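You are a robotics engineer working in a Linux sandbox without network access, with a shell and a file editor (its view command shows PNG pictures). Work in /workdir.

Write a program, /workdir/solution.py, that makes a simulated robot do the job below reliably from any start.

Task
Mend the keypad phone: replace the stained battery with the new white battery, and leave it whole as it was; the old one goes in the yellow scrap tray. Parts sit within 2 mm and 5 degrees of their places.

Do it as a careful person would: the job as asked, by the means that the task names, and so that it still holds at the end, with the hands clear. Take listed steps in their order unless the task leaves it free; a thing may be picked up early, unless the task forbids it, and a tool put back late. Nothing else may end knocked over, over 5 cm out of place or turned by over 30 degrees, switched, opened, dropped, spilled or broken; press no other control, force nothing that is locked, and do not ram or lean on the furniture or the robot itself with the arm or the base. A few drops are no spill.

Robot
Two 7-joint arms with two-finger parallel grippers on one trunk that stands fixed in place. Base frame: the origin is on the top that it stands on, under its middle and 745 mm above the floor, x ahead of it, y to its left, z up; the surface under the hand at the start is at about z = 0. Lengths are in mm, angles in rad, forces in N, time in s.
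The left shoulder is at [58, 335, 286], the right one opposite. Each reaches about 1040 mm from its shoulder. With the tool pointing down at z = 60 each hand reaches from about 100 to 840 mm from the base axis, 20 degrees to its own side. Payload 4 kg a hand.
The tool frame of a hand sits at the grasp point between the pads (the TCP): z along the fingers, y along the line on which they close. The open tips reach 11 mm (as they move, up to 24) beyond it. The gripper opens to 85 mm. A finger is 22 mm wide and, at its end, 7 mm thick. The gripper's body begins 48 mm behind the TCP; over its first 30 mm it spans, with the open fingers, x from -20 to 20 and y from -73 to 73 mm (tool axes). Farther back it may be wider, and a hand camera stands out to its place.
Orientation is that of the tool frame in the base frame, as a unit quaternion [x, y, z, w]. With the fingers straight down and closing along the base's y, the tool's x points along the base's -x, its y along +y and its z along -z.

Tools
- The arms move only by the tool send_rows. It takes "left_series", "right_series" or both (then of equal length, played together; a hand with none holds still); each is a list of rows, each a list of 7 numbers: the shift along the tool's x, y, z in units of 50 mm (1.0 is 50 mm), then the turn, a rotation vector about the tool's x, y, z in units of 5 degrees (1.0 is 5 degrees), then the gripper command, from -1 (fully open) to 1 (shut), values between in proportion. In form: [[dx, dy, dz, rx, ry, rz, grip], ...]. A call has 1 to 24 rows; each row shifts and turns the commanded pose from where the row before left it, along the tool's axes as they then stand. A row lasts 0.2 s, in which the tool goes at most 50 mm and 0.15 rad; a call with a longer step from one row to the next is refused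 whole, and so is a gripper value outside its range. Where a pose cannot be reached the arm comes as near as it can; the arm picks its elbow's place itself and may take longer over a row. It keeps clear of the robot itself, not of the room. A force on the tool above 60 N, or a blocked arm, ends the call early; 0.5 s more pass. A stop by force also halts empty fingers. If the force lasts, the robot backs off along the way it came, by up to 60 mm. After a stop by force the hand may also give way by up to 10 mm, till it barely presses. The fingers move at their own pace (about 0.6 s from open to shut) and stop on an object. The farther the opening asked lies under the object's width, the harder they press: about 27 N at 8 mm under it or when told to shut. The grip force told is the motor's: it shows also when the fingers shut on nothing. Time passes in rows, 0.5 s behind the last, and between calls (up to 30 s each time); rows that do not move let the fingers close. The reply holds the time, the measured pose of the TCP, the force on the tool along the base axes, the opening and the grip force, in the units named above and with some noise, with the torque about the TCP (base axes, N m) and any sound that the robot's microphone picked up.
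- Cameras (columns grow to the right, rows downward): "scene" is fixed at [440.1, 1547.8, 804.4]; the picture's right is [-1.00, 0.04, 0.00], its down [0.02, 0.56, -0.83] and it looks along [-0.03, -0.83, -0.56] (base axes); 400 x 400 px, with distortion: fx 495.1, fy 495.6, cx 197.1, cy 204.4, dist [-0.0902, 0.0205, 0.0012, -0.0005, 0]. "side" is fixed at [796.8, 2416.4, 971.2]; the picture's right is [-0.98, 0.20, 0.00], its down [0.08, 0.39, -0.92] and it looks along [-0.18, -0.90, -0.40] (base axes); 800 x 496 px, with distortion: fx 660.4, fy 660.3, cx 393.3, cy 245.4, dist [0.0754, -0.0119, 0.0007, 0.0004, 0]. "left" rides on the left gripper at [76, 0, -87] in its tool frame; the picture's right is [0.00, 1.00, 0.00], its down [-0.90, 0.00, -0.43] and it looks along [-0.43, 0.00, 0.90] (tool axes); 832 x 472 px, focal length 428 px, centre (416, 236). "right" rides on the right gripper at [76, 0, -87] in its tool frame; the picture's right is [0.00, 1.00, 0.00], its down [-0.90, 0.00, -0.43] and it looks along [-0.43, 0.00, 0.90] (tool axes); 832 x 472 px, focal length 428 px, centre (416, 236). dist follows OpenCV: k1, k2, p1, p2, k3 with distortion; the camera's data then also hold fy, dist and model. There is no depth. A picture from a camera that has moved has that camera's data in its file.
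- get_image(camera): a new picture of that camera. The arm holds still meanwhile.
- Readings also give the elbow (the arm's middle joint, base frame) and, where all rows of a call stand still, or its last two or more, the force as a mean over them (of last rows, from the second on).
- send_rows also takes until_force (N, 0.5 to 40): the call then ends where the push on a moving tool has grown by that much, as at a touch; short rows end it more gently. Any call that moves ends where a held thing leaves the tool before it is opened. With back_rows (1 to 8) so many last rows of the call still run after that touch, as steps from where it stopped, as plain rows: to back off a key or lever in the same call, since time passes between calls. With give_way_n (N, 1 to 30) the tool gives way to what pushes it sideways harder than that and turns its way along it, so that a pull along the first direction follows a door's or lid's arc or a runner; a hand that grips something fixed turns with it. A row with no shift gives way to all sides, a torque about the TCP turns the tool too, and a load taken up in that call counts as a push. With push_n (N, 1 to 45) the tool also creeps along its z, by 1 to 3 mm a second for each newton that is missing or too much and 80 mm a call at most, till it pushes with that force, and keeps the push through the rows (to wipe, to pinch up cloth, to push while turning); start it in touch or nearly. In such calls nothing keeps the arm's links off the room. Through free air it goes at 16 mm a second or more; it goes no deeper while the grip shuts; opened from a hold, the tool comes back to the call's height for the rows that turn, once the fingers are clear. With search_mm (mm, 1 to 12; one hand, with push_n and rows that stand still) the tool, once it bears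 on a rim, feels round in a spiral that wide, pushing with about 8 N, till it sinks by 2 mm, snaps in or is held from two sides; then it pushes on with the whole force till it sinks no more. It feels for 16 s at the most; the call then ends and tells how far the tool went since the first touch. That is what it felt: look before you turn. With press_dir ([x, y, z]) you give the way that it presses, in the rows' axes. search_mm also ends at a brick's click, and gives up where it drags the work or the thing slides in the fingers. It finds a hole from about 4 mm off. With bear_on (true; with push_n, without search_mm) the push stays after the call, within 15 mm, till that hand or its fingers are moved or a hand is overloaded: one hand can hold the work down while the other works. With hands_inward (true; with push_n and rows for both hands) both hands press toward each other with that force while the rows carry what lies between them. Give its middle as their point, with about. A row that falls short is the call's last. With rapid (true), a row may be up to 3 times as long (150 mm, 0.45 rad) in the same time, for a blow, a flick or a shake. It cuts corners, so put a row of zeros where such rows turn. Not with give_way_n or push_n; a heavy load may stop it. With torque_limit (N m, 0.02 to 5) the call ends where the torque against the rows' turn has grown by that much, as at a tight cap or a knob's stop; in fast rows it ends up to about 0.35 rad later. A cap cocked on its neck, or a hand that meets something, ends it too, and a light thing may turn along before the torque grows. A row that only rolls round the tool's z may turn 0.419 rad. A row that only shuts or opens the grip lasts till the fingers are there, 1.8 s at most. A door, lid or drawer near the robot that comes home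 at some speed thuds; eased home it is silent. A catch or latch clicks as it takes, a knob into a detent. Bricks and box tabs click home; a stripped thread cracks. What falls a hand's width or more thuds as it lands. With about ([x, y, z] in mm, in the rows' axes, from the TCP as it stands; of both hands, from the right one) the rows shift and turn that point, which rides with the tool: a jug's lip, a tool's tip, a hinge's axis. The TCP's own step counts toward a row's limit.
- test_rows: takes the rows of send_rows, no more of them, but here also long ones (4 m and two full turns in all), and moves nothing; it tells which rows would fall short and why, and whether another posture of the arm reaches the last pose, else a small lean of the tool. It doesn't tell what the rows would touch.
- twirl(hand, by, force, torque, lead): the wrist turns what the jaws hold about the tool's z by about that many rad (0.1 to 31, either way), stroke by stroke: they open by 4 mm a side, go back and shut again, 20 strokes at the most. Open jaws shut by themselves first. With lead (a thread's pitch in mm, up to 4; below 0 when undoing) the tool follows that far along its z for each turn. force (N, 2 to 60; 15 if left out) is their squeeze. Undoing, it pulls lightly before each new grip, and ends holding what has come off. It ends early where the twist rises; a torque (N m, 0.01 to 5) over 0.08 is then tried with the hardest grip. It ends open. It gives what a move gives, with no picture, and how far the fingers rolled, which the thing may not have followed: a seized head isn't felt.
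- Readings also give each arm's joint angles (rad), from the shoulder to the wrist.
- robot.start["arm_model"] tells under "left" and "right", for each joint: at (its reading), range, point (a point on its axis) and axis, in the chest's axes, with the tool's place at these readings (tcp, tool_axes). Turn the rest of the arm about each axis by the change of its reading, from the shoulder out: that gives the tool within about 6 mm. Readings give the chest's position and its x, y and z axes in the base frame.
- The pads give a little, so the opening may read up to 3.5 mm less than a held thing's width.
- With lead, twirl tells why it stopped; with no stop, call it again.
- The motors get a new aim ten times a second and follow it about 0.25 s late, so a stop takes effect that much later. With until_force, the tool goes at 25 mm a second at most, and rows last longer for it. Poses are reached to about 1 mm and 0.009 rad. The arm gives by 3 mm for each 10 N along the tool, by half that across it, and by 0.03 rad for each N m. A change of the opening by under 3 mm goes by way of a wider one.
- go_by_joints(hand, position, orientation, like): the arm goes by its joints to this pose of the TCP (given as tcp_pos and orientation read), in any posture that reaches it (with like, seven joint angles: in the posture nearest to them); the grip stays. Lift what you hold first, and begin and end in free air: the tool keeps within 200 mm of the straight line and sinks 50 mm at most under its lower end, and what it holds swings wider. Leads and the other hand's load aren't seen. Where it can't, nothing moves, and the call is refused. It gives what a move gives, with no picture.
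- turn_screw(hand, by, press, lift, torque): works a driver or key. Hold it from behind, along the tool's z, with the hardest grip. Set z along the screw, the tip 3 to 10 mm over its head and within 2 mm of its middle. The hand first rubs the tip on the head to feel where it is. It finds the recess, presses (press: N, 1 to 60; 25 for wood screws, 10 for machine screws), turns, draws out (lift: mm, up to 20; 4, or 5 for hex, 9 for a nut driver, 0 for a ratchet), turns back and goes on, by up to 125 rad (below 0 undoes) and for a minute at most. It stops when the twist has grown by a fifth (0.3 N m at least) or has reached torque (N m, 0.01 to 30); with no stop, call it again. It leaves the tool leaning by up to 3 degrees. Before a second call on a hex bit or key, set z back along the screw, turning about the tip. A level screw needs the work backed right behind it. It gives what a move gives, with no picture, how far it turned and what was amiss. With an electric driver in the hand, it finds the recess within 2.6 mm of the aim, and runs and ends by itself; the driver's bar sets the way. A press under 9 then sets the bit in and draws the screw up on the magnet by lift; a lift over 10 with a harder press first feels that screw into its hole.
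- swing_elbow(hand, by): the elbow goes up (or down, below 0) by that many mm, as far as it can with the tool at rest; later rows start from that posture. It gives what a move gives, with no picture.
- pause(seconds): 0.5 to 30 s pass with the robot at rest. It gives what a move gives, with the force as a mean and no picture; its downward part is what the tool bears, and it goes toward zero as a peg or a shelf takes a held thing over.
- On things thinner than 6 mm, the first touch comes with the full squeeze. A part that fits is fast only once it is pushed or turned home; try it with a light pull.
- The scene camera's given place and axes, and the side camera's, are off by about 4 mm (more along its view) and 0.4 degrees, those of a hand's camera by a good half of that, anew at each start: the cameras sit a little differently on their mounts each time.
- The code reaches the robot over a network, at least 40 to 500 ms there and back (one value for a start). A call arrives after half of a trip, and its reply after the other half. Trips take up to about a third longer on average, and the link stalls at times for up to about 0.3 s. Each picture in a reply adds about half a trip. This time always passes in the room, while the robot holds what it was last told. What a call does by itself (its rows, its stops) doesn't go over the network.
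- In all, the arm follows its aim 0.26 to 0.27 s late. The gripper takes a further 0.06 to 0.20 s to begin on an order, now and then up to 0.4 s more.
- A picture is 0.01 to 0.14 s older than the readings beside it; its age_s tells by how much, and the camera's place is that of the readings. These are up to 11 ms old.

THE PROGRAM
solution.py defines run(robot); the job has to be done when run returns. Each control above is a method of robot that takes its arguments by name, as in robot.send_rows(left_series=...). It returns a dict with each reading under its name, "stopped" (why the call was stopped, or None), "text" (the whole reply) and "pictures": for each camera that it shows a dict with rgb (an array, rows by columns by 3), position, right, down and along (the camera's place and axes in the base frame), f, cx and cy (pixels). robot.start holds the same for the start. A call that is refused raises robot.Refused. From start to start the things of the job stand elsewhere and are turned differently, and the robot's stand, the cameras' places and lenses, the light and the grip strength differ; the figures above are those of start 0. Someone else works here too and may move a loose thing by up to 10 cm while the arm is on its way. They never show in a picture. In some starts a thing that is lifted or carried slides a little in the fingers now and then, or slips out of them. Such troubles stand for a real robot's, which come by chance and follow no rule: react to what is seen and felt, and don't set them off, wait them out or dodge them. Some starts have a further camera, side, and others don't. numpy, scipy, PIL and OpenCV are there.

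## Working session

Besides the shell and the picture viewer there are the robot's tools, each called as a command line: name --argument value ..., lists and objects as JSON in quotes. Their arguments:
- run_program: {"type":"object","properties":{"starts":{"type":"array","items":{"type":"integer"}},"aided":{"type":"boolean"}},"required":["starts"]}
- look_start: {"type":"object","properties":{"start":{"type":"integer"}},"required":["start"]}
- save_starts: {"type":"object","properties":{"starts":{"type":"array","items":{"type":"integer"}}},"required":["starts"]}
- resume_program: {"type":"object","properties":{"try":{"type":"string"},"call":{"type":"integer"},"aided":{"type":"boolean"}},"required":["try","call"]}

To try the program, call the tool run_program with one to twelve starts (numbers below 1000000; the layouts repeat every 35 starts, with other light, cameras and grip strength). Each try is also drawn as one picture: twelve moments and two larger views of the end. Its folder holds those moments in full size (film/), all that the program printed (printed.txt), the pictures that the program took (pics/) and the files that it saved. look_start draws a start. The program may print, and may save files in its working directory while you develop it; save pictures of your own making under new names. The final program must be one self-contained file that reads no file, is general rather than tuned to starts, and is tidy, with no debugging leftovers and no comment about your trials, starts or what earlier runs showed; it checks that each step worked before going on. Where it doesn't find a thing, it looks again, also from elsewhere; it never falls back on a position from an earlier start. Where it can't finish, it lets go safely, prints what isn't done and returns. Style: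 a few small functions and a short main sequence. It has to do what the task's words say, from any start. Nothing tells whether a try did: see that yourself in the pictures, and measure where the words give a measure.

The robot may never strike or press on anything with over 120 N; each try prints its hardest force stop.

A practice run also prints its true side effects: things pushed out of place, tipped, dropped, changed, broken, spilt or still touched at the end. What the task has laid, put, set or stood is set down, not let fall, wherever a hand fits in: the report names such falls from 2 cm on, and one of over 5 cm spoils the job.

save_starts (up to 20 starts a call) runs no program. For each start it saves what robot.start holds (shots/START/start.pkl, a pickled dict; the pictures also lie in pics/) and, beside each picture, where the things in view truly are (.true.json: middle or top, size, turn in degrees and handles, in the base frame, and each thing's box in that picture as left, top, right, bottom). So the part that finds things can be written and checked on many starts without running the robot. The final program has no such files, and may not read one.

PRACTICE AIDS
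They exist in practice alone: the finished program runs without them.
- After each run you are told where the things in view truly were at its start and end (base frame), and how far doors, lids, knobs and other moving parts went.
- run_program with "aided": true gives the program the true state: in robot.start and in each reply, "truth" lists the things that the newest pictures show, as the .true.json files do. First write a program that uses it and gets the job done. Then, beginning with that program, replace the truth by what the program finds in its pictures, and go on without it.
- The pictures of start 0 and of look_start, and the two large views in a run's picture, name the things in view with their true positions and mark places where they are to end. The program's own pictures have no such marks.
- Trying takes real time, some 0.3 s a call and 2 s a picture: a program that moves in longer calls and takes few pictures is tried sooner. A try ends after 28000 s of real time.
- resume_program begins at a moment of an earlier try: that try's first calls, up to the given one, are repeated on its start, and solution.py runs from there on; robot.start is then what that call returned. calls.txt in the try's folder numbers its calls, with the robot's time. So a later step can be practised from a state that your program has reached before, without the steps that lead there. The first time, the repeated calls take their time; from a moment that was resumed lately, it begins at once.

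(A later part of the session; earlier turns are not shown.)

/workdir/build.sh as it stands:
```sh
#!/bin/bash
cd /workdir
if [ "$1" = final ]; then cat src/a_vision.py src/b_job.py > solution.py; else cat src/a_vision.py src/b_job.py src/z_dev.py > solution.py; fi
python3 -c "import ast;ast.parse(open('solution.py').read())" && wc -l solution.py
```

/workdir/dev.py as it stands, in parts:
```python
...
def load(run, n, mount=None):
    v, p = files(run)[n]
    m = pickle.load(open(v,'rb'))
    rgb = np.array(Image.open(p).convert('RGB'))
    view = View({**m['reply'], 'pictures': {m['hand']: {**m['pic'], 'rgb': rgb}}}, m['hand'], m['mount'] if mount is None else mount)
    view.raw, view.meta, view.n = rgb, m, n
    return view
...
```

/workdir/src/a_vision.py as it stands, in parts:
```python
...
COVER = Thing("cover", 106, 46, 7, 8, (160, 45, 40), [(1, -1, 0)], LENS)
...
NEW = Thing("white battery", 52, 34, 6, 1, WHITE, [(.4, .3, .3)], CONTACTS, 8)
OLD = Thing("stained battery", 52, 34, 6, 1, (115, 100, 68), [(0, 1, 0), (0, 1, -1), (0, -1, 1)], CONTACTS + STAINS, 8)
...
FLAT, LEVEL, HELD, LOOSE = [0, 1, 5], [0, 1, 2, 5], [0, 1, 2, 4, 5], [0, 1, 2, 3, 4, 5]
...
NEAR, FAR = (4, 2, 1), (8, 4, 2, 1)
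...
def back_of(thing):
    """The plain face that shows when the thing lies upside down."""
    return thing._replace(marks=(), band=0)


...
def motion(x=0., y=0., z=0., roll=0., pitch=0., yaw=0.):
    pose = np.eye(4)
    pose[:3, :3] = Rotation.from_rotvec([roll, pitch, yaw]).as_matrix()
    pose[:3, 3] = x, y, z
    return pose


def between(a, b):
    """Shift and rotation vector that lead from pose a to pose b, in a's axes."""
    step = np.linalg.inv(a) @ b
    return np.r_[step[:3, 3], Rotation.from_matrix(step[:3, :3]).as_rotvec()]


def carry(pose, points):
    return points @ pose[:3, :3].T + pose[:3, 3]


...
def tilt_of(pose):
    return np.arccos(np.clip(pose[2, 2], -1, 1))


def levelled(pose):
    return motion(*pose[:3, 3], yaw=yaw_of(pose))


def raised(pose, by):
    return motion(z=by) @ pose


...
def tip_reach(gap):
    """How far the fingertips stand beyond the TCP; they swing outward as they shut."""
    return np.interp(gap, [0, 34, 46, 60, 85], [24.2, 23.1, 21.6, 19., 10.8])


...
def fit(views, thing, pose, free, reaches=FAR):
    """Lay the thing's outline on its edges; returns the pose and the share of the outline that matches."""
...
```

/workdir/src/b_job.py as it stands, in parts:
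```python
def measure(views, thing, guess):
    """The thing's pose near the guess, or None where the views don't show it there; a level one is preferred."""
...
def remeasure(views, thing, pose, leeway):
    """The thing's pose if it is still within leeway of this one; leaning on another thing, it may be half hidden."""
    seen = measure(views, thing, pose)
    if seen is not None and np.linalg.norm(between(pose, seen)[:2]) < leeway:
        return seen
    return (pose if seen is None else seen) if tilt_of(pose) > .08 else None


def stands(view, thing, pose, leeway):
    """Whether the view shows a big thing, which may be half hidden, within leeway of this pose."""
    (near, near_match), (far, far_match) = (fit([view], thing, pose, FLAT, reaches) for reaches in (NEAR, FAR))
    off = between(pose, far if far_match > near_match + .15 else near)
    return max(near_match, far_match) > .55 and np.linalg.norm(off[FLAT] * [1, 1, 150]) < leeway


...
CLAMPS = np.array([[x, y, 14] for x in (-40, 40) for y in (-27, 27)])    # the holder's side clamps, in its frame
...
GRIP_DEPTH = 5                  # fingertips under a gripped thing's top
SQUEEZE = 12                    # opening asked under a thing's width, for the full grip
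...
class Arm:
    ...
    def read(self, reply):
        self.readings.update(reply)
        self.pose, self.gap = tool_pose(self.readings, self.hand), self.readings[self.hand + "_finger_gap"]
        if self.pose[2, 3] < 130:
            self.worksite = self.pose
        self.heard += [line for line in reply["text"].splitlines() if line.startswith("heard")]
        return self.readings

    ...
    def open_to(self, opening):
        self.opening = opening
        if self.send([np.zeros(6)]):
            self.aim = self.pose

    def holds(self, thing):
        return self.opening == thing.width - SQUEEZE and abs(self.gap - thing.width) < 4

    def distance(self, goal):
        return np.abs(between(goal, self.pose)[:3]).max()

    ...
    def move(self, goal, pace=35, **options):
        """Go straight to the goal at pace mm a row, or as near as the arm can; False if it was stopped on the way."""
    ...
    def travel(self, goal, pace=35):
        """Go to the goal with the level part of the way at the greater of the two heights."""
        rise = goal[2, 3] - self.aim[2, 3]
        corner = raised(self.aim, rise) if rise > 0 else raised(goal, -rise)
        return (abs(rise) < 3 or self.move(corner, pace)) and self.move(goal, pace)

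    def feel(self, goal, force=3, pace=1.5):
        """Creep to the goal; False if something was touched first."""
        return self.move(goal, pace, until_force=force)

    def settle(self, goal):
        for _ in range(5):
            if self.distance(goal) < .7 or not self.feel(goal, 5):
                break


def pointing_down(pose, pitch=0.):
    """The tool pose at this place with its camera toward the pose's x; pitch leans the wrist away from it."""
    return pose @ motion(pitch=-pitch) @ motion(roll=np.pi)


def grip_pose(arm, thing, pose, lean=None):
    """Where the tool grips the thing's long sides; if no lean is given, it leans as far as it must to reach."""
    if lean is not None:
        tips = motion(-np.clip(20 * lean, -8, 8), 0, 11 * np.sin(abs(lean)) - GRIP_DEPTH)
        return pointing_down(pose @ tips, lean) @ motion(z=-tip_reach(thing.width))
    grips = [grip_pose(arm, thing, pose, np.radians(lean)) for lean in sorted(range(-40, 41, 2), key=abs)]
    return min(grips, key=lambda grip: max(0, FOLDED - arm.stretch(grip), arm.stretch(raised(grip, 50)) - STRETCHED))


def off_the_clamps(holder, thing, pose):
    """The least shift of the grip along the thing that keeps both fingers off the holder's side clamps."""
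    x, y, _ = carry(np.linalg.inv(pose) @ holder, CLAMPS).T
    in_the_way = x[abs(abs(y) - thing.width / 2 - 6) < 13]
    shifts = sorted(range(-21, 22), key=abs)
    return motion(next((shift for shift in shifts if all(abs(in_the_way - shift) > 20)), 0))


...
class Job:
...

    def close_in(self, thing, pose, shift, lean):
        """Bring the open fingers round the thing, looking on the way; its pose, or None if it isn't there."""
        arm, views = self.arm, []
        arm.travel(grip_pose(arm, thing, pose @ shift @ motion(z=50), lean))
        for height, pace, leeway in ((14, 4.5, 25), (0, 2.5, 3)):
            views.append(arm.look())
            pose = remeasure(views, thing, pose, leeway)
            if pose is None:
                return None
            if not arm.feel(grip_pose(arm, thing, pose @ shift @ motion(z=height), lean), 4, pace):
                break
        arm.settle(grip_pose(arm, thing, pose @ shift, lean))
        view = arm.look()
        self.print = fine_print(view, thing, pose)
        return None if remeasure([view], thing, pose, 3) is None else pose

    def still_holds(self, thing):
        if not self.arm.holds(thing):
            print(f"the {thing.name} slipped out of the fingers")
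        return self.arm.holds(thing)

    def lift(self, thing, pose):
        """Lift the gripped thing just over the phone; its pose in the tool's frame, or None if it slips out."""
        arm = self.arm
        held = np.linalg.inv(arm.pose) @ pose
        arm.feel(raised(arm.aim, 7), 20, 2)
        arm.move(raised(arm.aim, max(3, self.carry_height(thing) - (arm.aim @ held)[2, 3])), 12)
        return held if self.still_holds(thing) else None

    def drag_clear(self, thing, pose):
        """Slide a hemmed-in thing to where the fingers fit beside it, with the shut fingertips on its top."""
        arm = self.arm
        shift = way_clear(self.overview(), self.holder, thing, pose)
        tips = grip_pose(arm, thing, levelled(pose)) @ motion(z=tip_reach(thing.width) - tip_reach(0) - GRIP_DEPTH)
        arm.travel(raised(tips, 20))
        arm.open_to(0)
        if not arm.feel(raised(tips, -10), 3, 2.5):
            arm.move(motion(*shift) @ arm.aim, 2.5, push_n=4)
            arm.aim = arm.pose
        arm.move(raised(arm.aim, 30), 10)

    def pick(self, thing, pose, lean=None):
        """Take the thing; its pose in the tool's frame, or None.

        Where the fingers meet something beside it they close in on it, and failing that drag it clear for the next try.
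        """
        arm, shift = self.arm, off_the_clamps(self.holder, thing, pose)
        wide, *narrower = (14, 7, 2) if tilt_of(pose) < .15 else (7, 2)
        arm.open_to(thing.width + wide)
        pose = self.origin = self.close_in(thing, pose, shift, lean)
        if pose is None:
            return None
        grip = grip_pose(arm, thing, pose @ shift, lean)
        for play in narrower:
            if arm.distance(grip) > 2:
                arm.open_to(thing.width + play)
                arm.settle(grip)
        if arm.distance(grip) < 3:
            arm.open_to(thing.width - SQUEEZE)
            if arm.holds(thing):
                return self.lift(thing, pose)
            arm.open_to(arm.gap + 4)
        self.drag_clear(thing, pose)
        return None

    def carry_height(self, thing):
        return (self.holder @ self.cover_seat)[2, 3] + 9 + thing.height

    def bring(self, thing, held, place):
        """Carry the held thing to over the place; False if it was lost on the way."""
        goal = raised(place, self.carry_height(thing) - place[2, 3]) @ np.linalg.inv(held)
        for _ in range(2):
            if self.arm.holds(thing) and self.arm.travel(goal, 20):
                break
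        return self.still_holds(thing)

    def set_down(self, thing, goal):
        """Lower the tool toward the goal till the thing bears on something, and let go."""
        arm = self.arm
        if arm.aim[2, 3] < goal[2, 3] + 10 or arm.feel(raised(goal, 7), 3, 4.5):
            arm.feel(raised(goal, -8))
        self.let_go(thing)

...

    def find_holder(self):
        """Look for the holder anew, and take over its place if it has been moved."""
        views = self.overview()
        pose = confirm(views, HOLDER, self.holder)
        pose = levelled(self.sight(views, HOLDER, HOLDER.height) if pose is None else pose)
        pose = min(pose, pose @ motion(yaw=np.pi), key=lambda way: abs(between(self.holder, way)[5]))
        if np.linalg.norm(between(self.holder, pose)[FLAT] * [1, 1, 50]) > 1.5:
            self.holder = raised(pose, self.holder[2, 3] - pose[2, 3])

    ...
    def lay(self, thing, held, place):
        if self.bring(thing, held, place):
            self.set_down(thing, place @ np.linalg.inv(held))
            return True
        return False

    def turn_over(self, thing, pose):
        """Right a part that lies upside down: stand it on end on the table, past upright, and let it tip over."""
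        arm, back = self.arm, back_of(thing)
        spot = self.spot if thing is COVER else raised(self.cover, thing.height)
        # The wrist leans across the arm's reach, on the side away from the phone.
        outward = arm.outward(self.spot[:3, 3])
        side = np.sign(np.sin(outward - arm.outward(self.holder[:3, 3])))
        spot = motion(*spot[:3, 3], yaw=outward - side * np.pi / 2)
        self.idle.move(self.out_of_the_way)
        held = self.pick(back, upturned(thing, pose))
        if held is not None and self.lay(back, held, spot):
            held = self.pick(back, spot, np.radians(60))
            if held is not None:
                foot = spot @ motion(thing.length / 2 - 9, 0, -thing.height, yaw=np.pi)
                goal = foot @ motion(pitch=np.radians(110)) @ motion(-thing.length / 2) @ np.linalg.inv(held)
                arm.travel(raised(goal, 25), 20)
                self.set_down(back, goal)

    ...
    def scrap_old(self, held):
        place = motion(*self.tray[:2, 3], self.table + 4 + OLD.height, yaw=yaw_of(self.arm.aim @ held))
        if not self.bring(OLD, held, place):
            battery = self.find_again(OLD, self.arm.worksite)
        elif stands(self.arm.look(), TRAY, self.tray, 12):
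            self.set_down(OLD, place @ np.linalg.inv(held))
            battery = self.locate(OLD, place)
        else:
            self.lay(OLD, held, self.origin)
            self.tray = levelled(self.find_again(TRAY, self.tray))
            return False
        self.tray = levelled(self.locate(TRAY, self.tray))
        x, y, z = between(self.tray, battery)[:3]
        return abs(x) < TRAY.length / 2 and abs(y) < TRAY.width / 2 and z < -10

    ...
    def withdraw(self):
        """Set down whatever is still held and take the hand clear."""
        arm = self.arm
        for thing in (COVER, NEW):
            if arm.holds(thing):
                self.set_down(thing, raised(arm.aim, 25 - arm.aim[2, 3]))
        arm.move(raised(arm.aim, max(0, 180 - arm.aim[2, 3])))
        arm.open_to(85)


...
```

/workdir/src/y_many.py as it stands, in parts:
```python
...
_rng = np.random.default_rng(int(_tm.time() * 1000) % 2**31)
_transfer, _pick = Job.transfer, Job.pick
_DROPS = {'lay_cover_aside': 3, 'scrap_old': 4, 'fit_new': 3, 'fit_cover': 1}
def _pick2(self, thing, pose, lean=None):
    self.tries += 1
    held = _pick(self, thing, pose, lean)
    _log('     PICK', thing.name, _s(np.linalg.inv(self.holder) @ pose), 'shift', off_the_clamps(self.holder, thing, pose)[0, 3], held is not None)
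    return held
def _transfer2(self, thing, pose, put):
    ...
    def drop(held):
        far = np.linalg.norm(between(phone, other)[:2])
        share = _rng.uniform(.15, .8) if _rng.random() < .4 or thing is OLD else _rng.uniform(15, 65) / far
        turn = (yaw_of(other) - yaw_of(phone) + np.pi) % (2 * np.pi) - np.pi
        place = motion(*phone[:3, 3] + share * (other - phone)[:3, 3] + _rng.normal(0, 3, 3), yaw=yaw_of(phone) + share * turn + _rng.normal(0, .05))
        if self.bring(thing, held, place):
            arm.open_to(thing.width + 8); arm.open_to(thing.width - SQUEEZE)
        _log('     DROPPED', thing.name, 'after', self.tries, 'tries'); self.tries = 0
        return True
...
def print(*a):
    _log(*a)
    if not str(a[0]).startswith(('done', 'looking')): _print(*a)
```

View /workdir/v1.png

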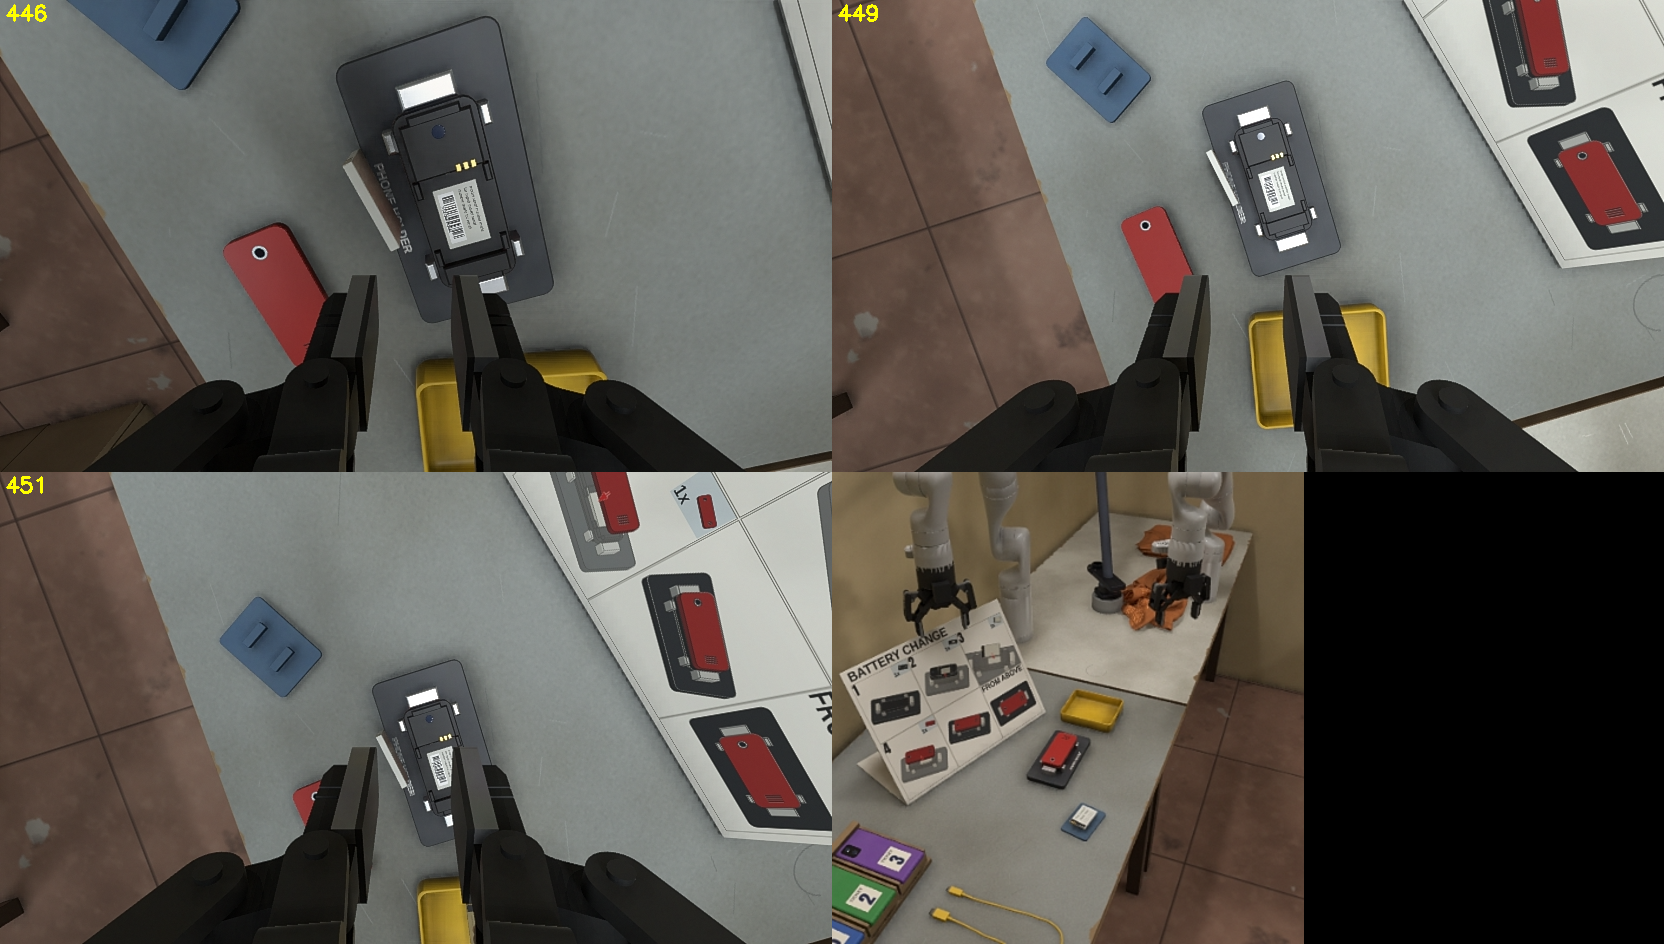

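```bash
cd /workdir && cat t_way.py; cat > t_gap.py <<'E'
from dev import *
def P(x,y,z,yaw): return motion(x,y,z,yaw=np.radians(yaw))
B=back_of(OLD)
for run,ns,pose in (('040_start6',(351,353,358,372,385),P(527.6,-357.4,4,134.8)),('040_start2',(283,297,325,327),P(386.1,445.6,9.6,134.7)),('040_start2',(283,297,325,327),P(389,448,6,134.7))):
    for n in ns:
        v=load(run,n)
        out=[]
        for free in (FLAT,LEVEL):
            for r in (NEAR,FAR):
                p,m=fit([v],B,pose,free,r); out.append(f'{m:.2f} {between(pose,p)[:3].round(1)}')
        print(run,n,out, stands(v,B,pose,3))
E
python3 t_gap.py
```

```text
import sys
from dev import *
ims=[]
for f in sorted(glob.glob(f'runs/{sys.argv[1]}*/way*.pkl')):
    d=pickle.load(open(f,'rb')); run=f.split('/')[1]; thing=Thing(*d['thing'])
    vs=[load(run,n) for n in d['n']]; holder=d['holder']; pose=d['pose']
    x,y,bare=bare_table(vs,holder)
    shift=way_clear(vs,holder,thing,pose)
    plan=vs[2].plan(vs[2].raw, raised(holder,-13), 300, 1).copy()
    m=cv2.resize(bare.astype(np.uint8),(601,601),interpolation=cv2.INTER_NEAREST)>0
    plan[m]=(plan[m]*.6+[0,80,0]).astype(np.uint8)
    for p,c in ((pose,(0,255,255)),(motion(*d['shift'])@pose,(255,0,255)),(motion(*shift)@pose,(255,255,0))):
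        for u in carry(np.linalg.inv(holder)@p, outline(back_of(thing))[0]): cv2.circle(plan,(int(u[0]+300),int(u[1]+300)),1,c,-1)
    c=(np.linalg.inv(holder)@pose)[:2,3].astype(int)+300
    plan=np.pad(plan,((150,150),(150,150),(0,0)))[c[1]:c[1]+300,c[0]:c[0]+300][::-1].copy()
    cv2.putText(plan,run[4:]+' '+f[-7:-4],(5,15),0,.5,(255,255,0),1); ims.append(plan)
    print(run,f[-7:-4],thing.name,show(pose),d['shift'],shift)
sheet(ims,'v1.png',4)
040_start6 351 ['0.72 [ 0.1 -0.   0. ]', '0.72 [ 0.1 -0.   0. ]', '0.72 [ 0.1 -0.  -0.1]', '0.72 [ 0.1 -0.  -0. ]'] True
040_start6 353 ['0.67 [0.3 0.  0. ]', '0.67 [0.3 0.  0. ]', '0.67 [-0.   0.  -0.4]', '0.67 [-0.   0.  -0.4]'] True
040_start6 358 ['0.52 [-0.2  0.   0. ]', '0.52 [-0.2  0.   0. ]', '0.50 [0.2 0.1 0.5]', '0.50 [0.2 0.1 0.5]'] False
040_start6 372 ['0.52 [-0.2 -0.1  0. ]', '0.50 [-0.2 -0.1  0. ]', '0.50 [ 0.3 -0.2  0.5]', '0.50 [ 0.3 -0.2  0.5]'] False
040_start6 385 ['0.52 [-0.6 -0.1  0. ]', '0.52 [-0.6 -0.1  0. ]', '0.52 [-0.6 -0.1 -0. ]', '0.52 [-0.6 -0.1 -0. ]'] False
040_start2 283 ['0.48 [3.  0.5 0. ]', '0.43 [ 2.9 -3.8  0. ]', '0.57 [13.9 -2.  17.1]', '0.59 [15.8 -1.6 19.9]'] False
040_start2 297 ['0.41 [ 3.  -0.1  0. ]', '0.43 [ 3.  -0.1  0. ]', '0.59 [15.  -1.6 17.9]', '0.59 [16.3 -1.8 19.9]'] False
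040_start2 325 ['0.48 [2.9 0.6 0. ]', '0.63 [ 2.8 -3.7  0. ]', '0.41 [3.5 0.3 0.8]', '0.63 [16.1 -1.2 19.9]'] False
040_start2 327 ['0.37 [ 3.6 -0.1  0. ]', '0.63 [ 3.6 -3.5  0. ]', '0.52 [13.9 -1.3 11.9]', '0.59 [16.7 -2.  15. ]'] False
040_start2 283 ['0.65 [0.9 0.3 0. ]', '0.65 [0.9 0.3 0. ]', '0.70 [6.  0.3 7.9]', '0.59 [16.   2.1 23.4]'] True
040_start2 297 ['0.67 [0.9 0.1 0. ]', '0.61 [ 0.9 -0.9  0. ]', '0.63 [ 5.7 -0.1  7.1]', '0.59 [16.6  2.  23.4]'] True
040_start2 325 ['0.65 [ 0.8 -0.2  0. ]', '0.65 [ 0.8 -0.2  0. ]', '0.63 [4.3 0.3 5.4]', '0.61 [16.5  2.6 23.6]'] True
040_start2 327 ['0.65 [0.8 0.1 0. ]', '0.65 [0.8 0.1 0. ]', '0.66 [2.9 0.3 2.4]', '0.67 [2.9 0.3 2.4]'] True
```

```bash
cd /workdir && python3 t_way.py 040 | cut -c1-150
```

```text
040_start14 115 cover [407.59 556.52  15.3  -19.45  -0.63  42.59] [-58.56 -13.07   0.  ] [-58.56 -13.07   0.  ]
040_start14 159 cover [437.88 615.73   7.78   0.     0.    50.73] [-3.   29.85  0.  ] [-3.   29.85  0.  ]
040_start14 377 white battery [546.94 607.26   6.45   0.     0.    66.12] [-26.53  36.35   0.  ] [-26.53  36.35   0.  ]
040_start17 125 cover [438.13 608.64   7.04   0.     0.    43.28] [ 0.9  29.99  0.  ] [ 0.9  29.99  0.  ]
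040_start2 184 stained battery [393.72 434.08  12.63   0.29  -9.95 140.1 ] [ 46.03 -38.48   0.  ] [ 46.03 -38.48   0.  ]
040_start2 263 stained battery [375.   453.21   5.57   0.     0.   135.25] [13.02 -7.44  0.  ] [13.02 -7.44  0.  ]
040_start21 250 white battery [432.11 595.58   5.57   0.     0.    65.39] [-11.56   9.56   0.  ] [-11.56   9.56   0.  ]
040_start21 304 white battery [445.29 629.31   5.5    0.     0.    16.55] [-30.95 -32.67   0.  ] [-30.95 -32.67   0.  ]
040_start21 358 white battery [433.47 581.16   5.51   0.     0.    41.09] [-9.86 11.3   0.  ] [-9.86 11.3   0.  ]
040_start30 096 cover [389.58 566.32   8.33   0.     0.    43.13] [ 0.98 29.98  0.  ] [ 0.98 29.98  0.  ]
040_start30 344 white battery [537.66 496.25   5.46   0.     0.    37.27] [  3.8  -29.76   0.  ] [  3.8  -29.76   0.  ]
040_start30 400 white battery [539.85 496.05   5.79   0.     0.    35.01] [  2.62 -29.89   0.  ] [  2.62 -29.89   0.  ]
040_start6 246 stained battery [ 563.4  -343.63   16.27   28.42    8.53  147.96] [-14.99   0.53   0.  ] [-14.99   0.53   0.  ]
040_start6 335 stained battery [ 558.96 -346.63   -1.88   -4.88   -8.28  137.08] [-25.42 -15.93   0.  ] [-25.42 -15.93   0.  ]
040_start9 180 stained battery [380.78 458.45  13.85 -13.04 -11.9   93.21] [-44.73  39.99   0.  ] [-44.73  39.99   0.  ]
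040_start9 211 stained battery [352.72 484.61   5.1    0.     0.   102.22] [-12.61   8.12   0.  ] [-12.61   8.12   0.  ]
040_start9 242 stained battery [353.84 486.12   4.82   0.     0.   130.77] [-2.8  14.74  0.  ] [-2.8  14.74  0.  ]
040_start9 273 stained battery [349.91 493.5    4.64   0.     0.   126.47] [ 2.23 14.83  0.  ] [ 2.23 14.83  0.  ]
040_start9 304 stained battery [349.48 498.91   4.4    0.     0.   120.48] [ 3.76 14.52  0.  ] [ 3.76 14.52  0.  ]
```

View /workdir/v1.png

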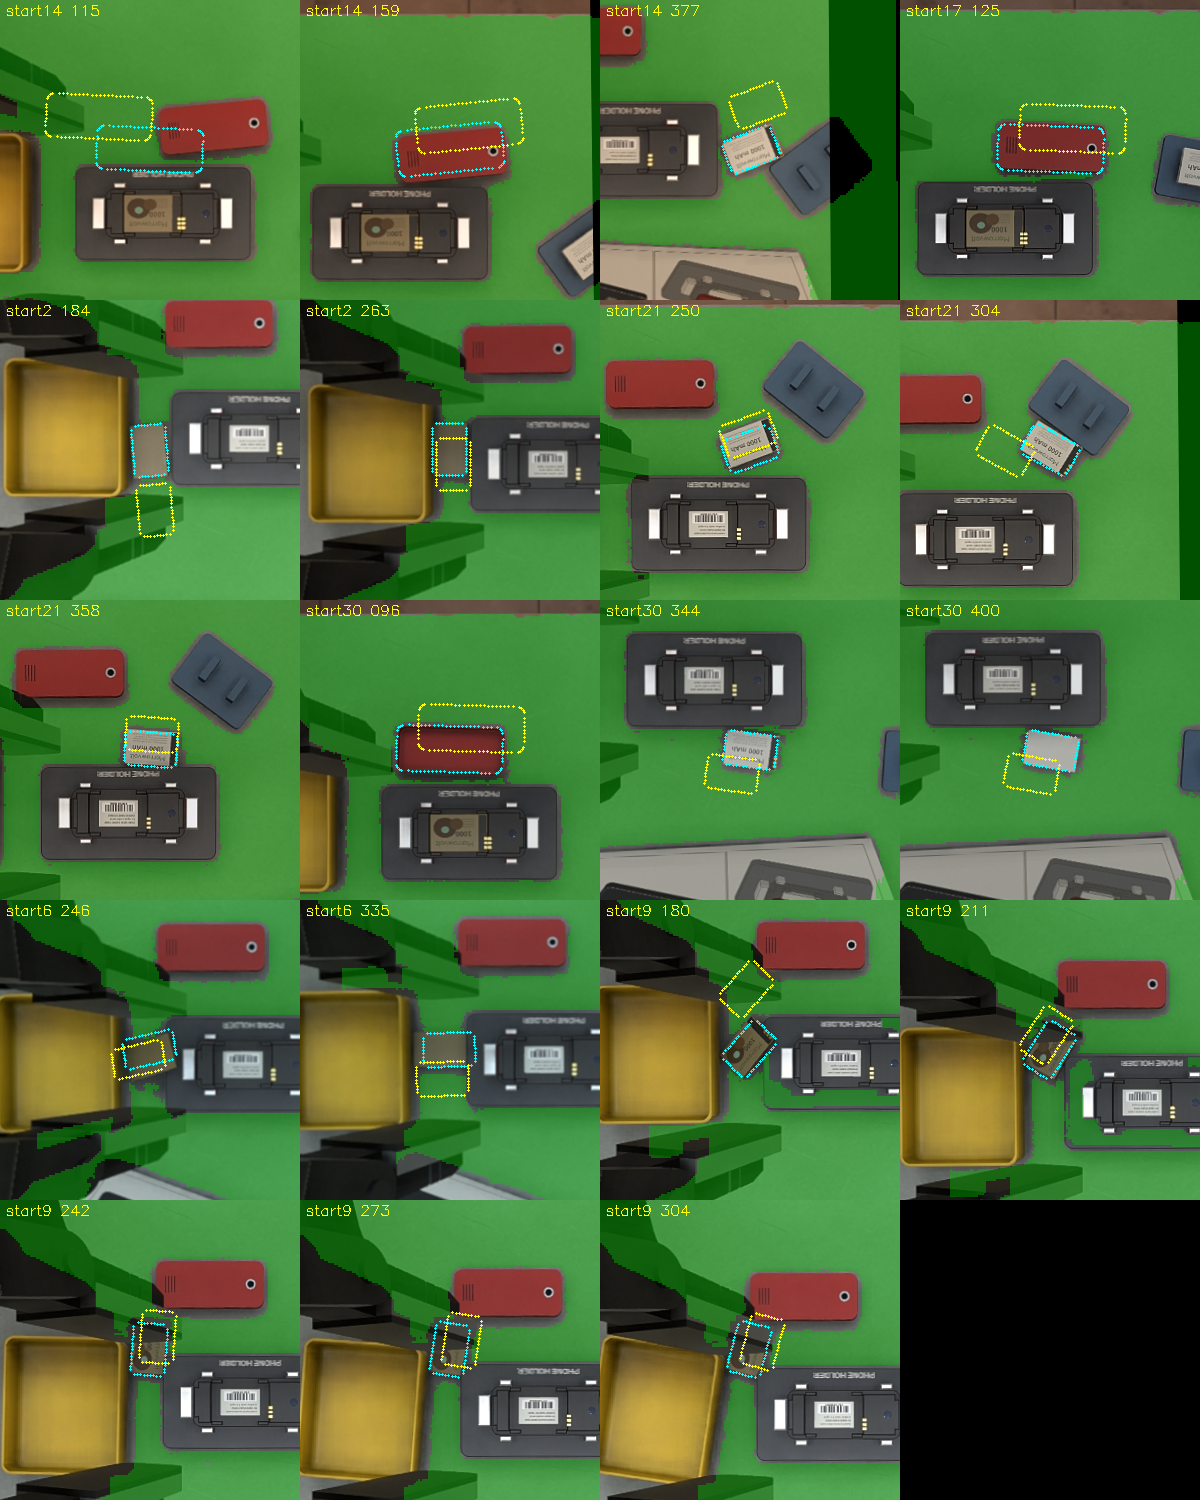

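```bash
cd /workdir && mkdir -p backup/src_040 && cp src/*.py backup/src_040/ && python3 - <<'E'
import re
p='src/b_job.py'; s=open(p).read()
def rep(a,b,n=1):
    global s
    assert s.count(a)==n,(a,s.count(a))
    s=s.replace(a,b)
rep('''    """The thing's pose if it is still within leeway of this one; leaning on another thing, it may be half hidden."""
    seen = measure(views, thing, pose)
    if seen is not None and np.linalg.norm(between(pose, seen)[:2]) < leeway:
        return seen
    return (pose if seen is None else seen) if tilt_of(pose) > .08 else None
''','''    """The thing's pose if it is still within leeway of this one.

    A leaning part, or the stained battery beside the tray, may be half hidden and is left to the fingers to check.
    """
    seen = measure(views, thing, pose)
    if seen is not None and np.linalg.norm(between(pose, seen)[:2]) < leeway:
        return seen
    return (pose if seen is None else seen) if tilt_of(pose) > .08 or thing.name == OLD.name else None
''')
rep('''    def holds(self, thing):
        return self.opening == thing.width - SQUEEZE and abs(self.gap - thing.width) < 4
''','''    def holds(self):
        return abs(self.gap - self.opening - SQUEEZE) < 4
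''')
rep('''            if self.distance(goal) < .7 or not self.feel(goal, 5):
                break

''','''            if self.distance(goal) < .7 or not self.feel(goal, 5):
                break

    def shut_on(self, grip, span):
        """Grip something this wide; fingers that have met something beside it close in and go on down first."""
        for opening in (span + 7, span + 2):
            if self.distance(grip) > 2 and opening < self.opening:
                self.open_to(opening)
                self.settle(grip)
        if self.distance(grip) < 3:
            self.open_to(span - SQUEEZE)
            if self.holds():
                return True
            self.open_to(self.gap + 4)
        self.move(raised(self.aim, 40), 15)
        return False

    def set_down(self, goal):
        """Lower the tool toward the goal till the held thing bears on something, and let go."""
        if self.aim[2, 3] < goal[2, 3] + 10 or self.feel(raised(goal, 7), 3, 4.5):
            self.feel(raised(goal, -8))
        self.open_to(self.opening + SQUEEZE + 12)
        self.move(raised(self.aim, 40), 15)

''')
rep('''def grip_pose(arm, thing, pose, lean=None):
    """Where the tool grips the thing's long sides; if no lean is given, it leans as far as it must to reach."""''',
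'''def grip_pose(arm, span, pose, lean=None):
    """Where the tool grips across the pose's y; if no lean is given, it leans as far as it must to reach."""''')
rep("@ motion(z=-tip_reach(thing.width))\n    grips = [grip_pose(arm, thing, pose,","@ motion(z=-tip_reach(span))\n    grips = [grip_pose(arm, span, pose,")
rep('''def off_the_clamps(holder, thing, pose):
    """The least shift of the grip along the thing that keeps both fingers off the holder's side clamps."""
    x, y, _ = carry(np.linalg.inv(pose) @ holder, CLAMPS).T
    in_the_way = x[abs(abs(y) - thing.width / 2 - 6) < 13]
    shifts = sorted(range(-21, 22), key=abs)
    return motion(next((shift for shift in shifts if all(abs(in_the_way - shift) > 20)), 0))
''','''def ways_to_grip(holder, thing, pose):
    """Spans and places on the thing: its long sides, clear of the holder's clamps, and the stained battery's ends too."""
    x, y, _ = carry(np.linalg.inv(pose) @ holder, CLAMPS).T
    in_the_way = x[abs(abs(y) - thing.width / 2 - 6) < 13]
    shifts = sorted(range(-21, 22), key=abs)
    yield thing.width, motion(next((shift for shift in shifts if all(abs(in_the_way - shift) > 20)), 0))
    if thing.name == OLD.name:
        yield thing.length, motion(yaw=np.pi / 2)
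''')
rep('''    def close_in(self, thing, pose, shift, lean):
        """Bring the open fingers round the thing, looking on the way; its pose, or None if it isn't there."""
        arm, views = self.arm, []
        arm.travel(grip_pose(arm, thing, pose @ shift @ motion(z=50), lean))
''','''    def close_in(self, thing, pose, span, shift, lean):
        """Bring the open fingers round the thing, looking on the way; its pose, or None if it isn't there."""
        arm, views = self.arm, []
        arm.open_to(span + (14 if tilt_of(pose) < .15 else 7))
        arm.travel(grip_pose(arm, span, pose @ shift @ motion(z=50), lean))
''')
rep("if not arm.feel(grip_pose(arm, thing, pose @ shift @ motion(z=height)","if not arm.feel(grip_pose(arm, span, pose @ shift @ motion(z=height)")
rep("arm.settle(grip_pose(arm, thing, pose @ shift, lean))","arm.settle(grip_pose(arm, span, pose @ shift, lean))")
rep('''        if not self.arm.holds(thing):
            print(f"the {thing.name} slipped out of the fingers")
        return self.arm.holds(thing)''','''        if not self.arm.holds():
            print(f"the {thing.name} slipped out of the fingers")
        return self.arm.holds()''')
rep("tips = grip_pose(arm, thing, levelled(pose)) @ motion(z=tip_reach(thing.width) - tip_reach(0) - GRIP_DEPTH)","tips = grip_pose(arm, 0, levelled(pose)) @ motion(z=-GRIP_DEPTH)")
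a=s.index('    def pick(self'); b=s.index('    def carry_height')
s=s[:a]+'''    def pick(self, thing, pose, lean=None):
        """Take the thing; its pose in the tool's frame, or None. One that is hemmed in is dragged clear for the next try."""
        for span, shift in ways_to_grip(self.holder, thing, pose):
            pose = self.origin = self.close_in(thing, pose, span, shift, lean)
            if pose is None:
                return None
            if self.arm.shut_on(grip_pose(self.arm, span, pose @ shift, lean), span):
                return self.lift(thing, pose)
        self.drag_clear(thing, pose)
        return None

'''+s[b:]
rep("if self.arm.holds(thing) and self.arm.travel(goal, 20):","if self.arm.holds() and self.arm.travel(goal, 20):")
a=s.index('    def set_down(self, thing, goal)'); b=s.index('    def find_holder')
s=s[:a]+s[b:]
rep('''        if arm.holds(thing):
            self.set_down(thing, arm.aim)''','''        if arm.holds():
            arm.set_down(arm.aim)''')
rep("self.set_down(thing, place @ np.linalg.inv(held))","self.arm.set_down(place @ np.linalg.inv(held))")
rep("self.set_down(back, goal)","arm.set_down(goal)")
rep("self.set_down(OLD, place @ np.linalg.inv(held))","self.arm.set_down(place @ np.linalg.inv(held))")
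rep('''        for thing in (COVER, NEW):
            if arm.holds(thing):
                self.set_down(thing, raised(arm.aim, 25 - arm.aim[2, 3]))
''','''        if arm.holds():
            arm.set_down(raised(arm.aim, 25 - arm.aim[2, 3]))
''')
open(p,'w').write(s)

p='src/y_many.py'; s=open(p).read()
rep("'shift', off_the_clamps(self.holder, thing, pose)[0, 3], held is not None)","'gap', round(self.arm.gap), held is not None)")
rep("arm.open_to(thing.width + 8); arm.open_to(thing.width - SQUEEZE)","was = arm.opening; arm.open_to(was + SQUEEZE + 8); arm.open_to(was)")
rep("_DROPS = {'lay_cover_aside': 3, 'scrap_old': 4, 'fit_new': 3, 'fit_cover': 1}","_DROPS = {'lay_cover_aside': 1, 'scrap_old': 8, 'fit_new': 1, 'fit_cover': 0}")
rep("share = _rng.uniform(.15, .8) if _rng.random() < .4 or thing is OLD else","share = _rng.uniform(.35, .7) if thing is OLD else _rng.uniform(.15, .8) if _rng.random() < .4 else")
open(p,'w').write(s)
E
grep -n "holds(\|set_down\|let_go" src/b_job.py; ./build.sh && cat src/y_many.py >> solution.py; python3 -m pyflakes solution.py 2>/dev/null | head; awk 'length>122' src/a_vision.py src/b_job.py
```

```text
198:    def holds(self):
260:            if self.holds():
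266:    def set_down(self, goal):
393:    def still_holds(self, thing):
394:        if not self.arm.holds():
396:        return self.arm.holds()
404:        return held if self.still_holds(thing) else None
436:            if self.arm.holds() and self.arm.travel(goal, 20):
438:        return self.still_holds(thing)
460:            if not self.still_holds(thing):
470:        if arm.holds():
471:            arm.set_down(arm.aim)
495:            self.arm.set_down(place @ np.linalg.inv(held))
515:                arm.set_down(goal)
541:            self.arm.set_down(place @ np.linalg.inv(held))
563:        if arm.holds():
564:            arm.set_down(raised(arm.aim, 25 - arm.aim[2, 3]))
960 solution.py
        """Take the thing; its pose in the tool's frame, or None. One that is hemmed in is dragged clear for the next try."""
```

```bash
cd /workdir && python3 - <<'E'
p='src/b_job.py'; s=open(p).read()
s=s.replace('''"""Take the thing; its pose in the tool's frame, or None. One that is hemmed in is dragged clear for the next try."""''','''"""Take the thing; its pose in the tool's frame, or None. If it is hemmed in, drag it clear for the next try."""''')
open(p,'w').write(s)
E
./build.sh && cat src/y_many.py >> solution.py
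```

```text
960 solution.py
```

run_program --starts '[2,6,9,13,20,28]' --aided true

```text
start 2: the program ran to its end; ended at 888 s after 638 calls; force stops 0; side effects: none; picture: runs/041_start2/film.png
truly, at the start (base frame, mm): white battery middle [637.0, 618.0, 16.0], turned -100.0 degrees; keypad phone middle [463.0, 520.0, 30.0], turned -135.0 degrees; red battery cover middle [463.0, 520.0, 35.0], turned -135.0 degrees; yellow scrap tray top [325.0, 396.0, 4.0], turned -135.0 degrees; iron phone holder middle [463.0, 520.0, 15.0], turned -135.0 degrees; scrap tray middle [325.0, 396.0, 14.0], turned -135.0 degrees; battery leaflet middle [686.0, 350.0, 133.0], turned -138.0 degrees; battery rest middle [637.0, 618.0, 7.0], turned -100.0 degrees
truly, at the end (base frame, mm): white battery middle [457.0, 514.0, 34.0], turned -135.0 degrees; keypad phone middle [463.0, 520.0, 30.0], turned -135.0 degrees; red battery cover middle [463.0, 520.0, 35.0], turned -135.0 degrees; stained battery middle [314.0, 395.0, 7.0], turned 45.0 degrees; yellow scrap tray top [312.0, 394.0, 4.0], turned -149.0 degrees; iron phone holder middle [463.0, 520.0, 15.0], turned -135.0 degrees; scrap tray middle [312.0, 394.0, 14.0], turned -149.0 degrees; battery rest middle [638.0, 618.0, 7.0], turned -98.0 degrees; battery leaflet middle [686.0, 350.0, 133.0], turned -138.0 degrees; small yellow plug middle [771.0, 769.0, 4.0], turned -135.0 degrees
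the white battery slipped out of the fingers

start 6: the program ran to its end; ended at 1107 s after 684 calls; force stops 0; side effects: none; picture: runs/041_start6/film.png
truly, at the start (base frame, mm): white battery middle [813.0, -454.0, 16.0], turned 125.0 degrees; keypad phone middle [626.0, -428.0, 30.0], turned 135.0 degrees; red battery cover middle [626.0, -428.0, 35.0], turned 135.0 degrees; yellow scrap tray top [502.0, -290.0, 4.0], turned 135.0 degrees; battery leaflet middle [457.0, -624.0, 133.0], turned 115.0 degrees; scrap tray middle [502.0, -290.0, 14.0], turned 135.0 degrees; iron phone holder middle [626.0, -428.0, 15.0], turned 135.0 degrees
truly, at the end (base frame, mm): white battery middle [620.0, -422.0, 34.0], turned 135.0 degrees; keypad phone middle [626.0, -428.0, 30.0], turned 135.0 degrees; red battery cover middle [626.0, -428.0, 35.0], turned 135.0 degrees; stained battery middle [497.0, -279.0, 7.0], turned -52.0 degrees; yellow scrap tray top [497.0, -280.0, 4.0], turned 130.0 degrees; iron phone holder middle [626.0, -428.0, 15.0], turned 135.0 degrees; battery rest middle [813.0, -454.0, 7.0], turned 125.0 degrees; scrap tray middle [497.0, -280.0, 14.0], turned 130.0 degrees; battery leaflet middle [457.0, -624.0, 133.0], turned 115.0 degrees; small yellow plug middle [875.0, -736.0, 4.0], turned 135.0 degrees
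the cover slipped out of the fingers
the stained battery slipped out of the fingers

start 9: the program ran to its end; ended at 495 s after 166 calls; force stops 0; side effects: none; picture: runs/041_start9/film.png
truly, at the start (base frame, mm): white battery middle [479.0, 714.0, 16.0], turned -105.0 degrees; keypad phone middle [463.0, 520.0, 30.0], turned -135.0 degrees; red battery cover middle [463.0, 520.0, 35.0], turned -135.0 degrees; yellow scrap tray top [325.0, 396.0, 4.0], turned -135.0 degrees; iron phone holder middle [463.0, 520.0, 15.0], turned -135.0 degrees; battery rest middle [479.0, 714.0, 7.0], turned -105.0 degrees; scrap tray middle [325.0, 396.0, 14.0], turned -135.0 degrees; battery leaflet middle [706.0, 363.0, 133.0], turned -119.0 degrees; small yellow plug middle [771.0, 769.0, 4.0], turned -135.0 degrees
truly, at the end (base frame, mm): white battery middle [479.0, 714.0, 16.0], turned -105.0 degrees; keypad phone middle [463.0, 520.0, 30.0], turned -135.0 degrees; red battery cover middle [352.0, 577.0, 4.0], turned -135.0 degrees; stained battery middle [385.0, 448.0, 29.0], turned -154.0 degrees; yellow scrap tray top [325.0, 396.0, 4.0], turned -135.0 degrees; battery leaflet middle [706.0, 363.0, 133.0], turned -119.0 degrees; iron phone holder middle [463.0, 520.0, 15.0], turned -135.0 degrees; scrap tray middle [325.0, 396.0, 14.0], turned -135.0 degrees
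stopped: could not find the stained battery; not done: put the stained battery in the tray, fit the white battery, snap the cover on

start 13: the program ran to its end; ended at 604 s after 411 calls; force stops 0; side effects: none; picture: runs/041_start13/film.png
truly, at the start (base frame, mm): white battery middle [616.0, 604.0, 16.0], turned -145.0 degrees; keypad phone middle [463.0, 520.0, 30.0], turned -135.0 degrees; red battery cover middle [463.0, 520.0, 35.0], turned -135.0 degrees; yellow scrap tray top [325.0, 396.0, 4.0], turned -135.0 degrees; iron phone holder middle [463.0, 520.0, 15.0], turned -135.0 degrees; scrap tray middle [325.0, 396.0, 14.0], turned -135.0 degrees; battery leaflet middle [693.0, 395.0, 133.0], turned -129.0 degrees; battery rest middle [616.0, 604.0, 7.0], turned -145.0 degrees
truly, at the end (base frame, mm): white battery middle [457.0, 513.0, 34.0], turned -135.0 degrees; keypad phone middle [463.0, 520.0, 30.0], turned -135.0 degrees; red battery cover middle [463.0, 520.0, 35.0], turned -135.0 degrees; stained battery middle [325.0, 399.0, 7.0], turned 46.0 degrees; yellow scrap tray top [319.0, 390.0, 4.0], turned -136.0 degrees; iron phone holder middle [463.0, 520.0, 15.0], turned -135.0 degrees; battery rest middle [621.0, 606.0, 7.0], turned -146.0 degrees; scrap tray middle [319.0, 390.0, 14.0], turned -136.0 degrees; battery leaflet middle [693.0, 395.0, 133.0], turned -129.0 degrees; small yellow plug middle [771.0, 769.0, 4.0], turned -135.0 degrees

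start 20: the program ran to its end; ended at 798 s after 540 calls; force stops 0; side effects: none; picture: runs/041_start20/film.png
truly, at the start (base frame, mm): white battery middle [466.0, 668.0, 16.0], turned -122.0 degrees; keypad phone middle [463.0, 520.0, 30.0], turned -135.0 degrees; red battery cover middle [463.0, 520.0, 35.0], turned -135.0 degrees; yellow scrap tray top [325.0, 396.0, 4.0], turned -135.0 degrees; iron phone holder middle [463.0, 520.0, 15.0], turned -135.0 degrees; battery rest middle [466.0, 668.0, 7.0], turned -122.0 degrees; battery leaflet middle [653.0, 372.0, 133.0], turned -134.0 degrees; scrap tray middle [325.0, 396.0, 14.0], turned -135.0 degrees
truly, at the end (base frame, mm): white battery middle [457.0, 514.0, 34.0], turned -135.0 degrees; keypad phone middle [463.0, 520.0, 30.0], turned -135.0 degrees; red battery cover middle [463.0, 520.0, 35.0], turned -135.0 degrees; stained battery middle [349.0, 402.0, 7.0], turned 42.0 degrees; yellow scrap tray top [346.0, 400.0, 4.0], turned -139.0 degrees; iron phone holder middle [463.0, 520.0, 15.0], turned -135.0 degrees; battery rest middle [467.0, 668.0, 7.0], turned -122.0 degrees; scrap tray middle [346.0, 400.0, 14.0], turned -139.0 degrees; battery leaflet middle [653.0, 372.0, 133.0], turned -134.0 degrees; small yellow plug middle [771.0, 769.0, 4.0], turned -135.0 degrees

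start 28: the program ran to its end; ended at 857 s after 453 calls; force stops 0; side effects: none; picture: runs/041_start28/film.png
truly, at the start (base frame, mm): white battery middle [444.0, 664.0, 16.0], turned -137.0 degrees; keypad phone middle [463.0, 520.0, 30.0], turned -135.0 degrees; red battery cover middle [463.0, 520.0, 35.0], turned -135.0 degrees; yellow scrap tray top [325.0, 396.0, 4.0], turned -135.0 degrees; iron phone holder middle [463.0, 520.0, 15.0], turned -135.0 degrees; battery rest middle [444.0, 664.0, 7.0], turned -137.0 degrees; battery leaflet middle [650.0, 366.0, 133.0], turned -121.0 degrees; scrap tray middle [325.0, 396.0, 14.0], turned -135.0 degrees; small yellow plug middle [771.0, 769.0, 4.0], turned -135.0 degrees; yellow lead middle [700.0, 877.0, 2.0]
truly, at the end (base frame, mm): white battery middle [457.0, 514.0, 34.0], turned -135.0 degrees; keypad phone middle [463.0, 520.0, 30.0], turned -135.0 degrees; red battery cover middle [463.0, 520.0, 35.0], turned -135.0 degrees; stained battery middle [325.0, 396.0, 7.0], turned -135.0 degrees; yellow scrap tray top [319.0, 390.0, 4.0], turned -135.0 degrees; iron phone holder middle [463.0, 520.0, 15.0], turned -135.0 degrees; battery rest middle [444.0, 664.0, 7.0], turned -137.0 degrees; battery leaflet middle [650.0, 366.0, 133.0], turned -121.0 degrees; scrap tray middle [319.0, 390.0, 14.0], turned -135.0 degrees; small yellow plug middle [771.0, 769.0, 4.0], turned -135.0 degrees
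```

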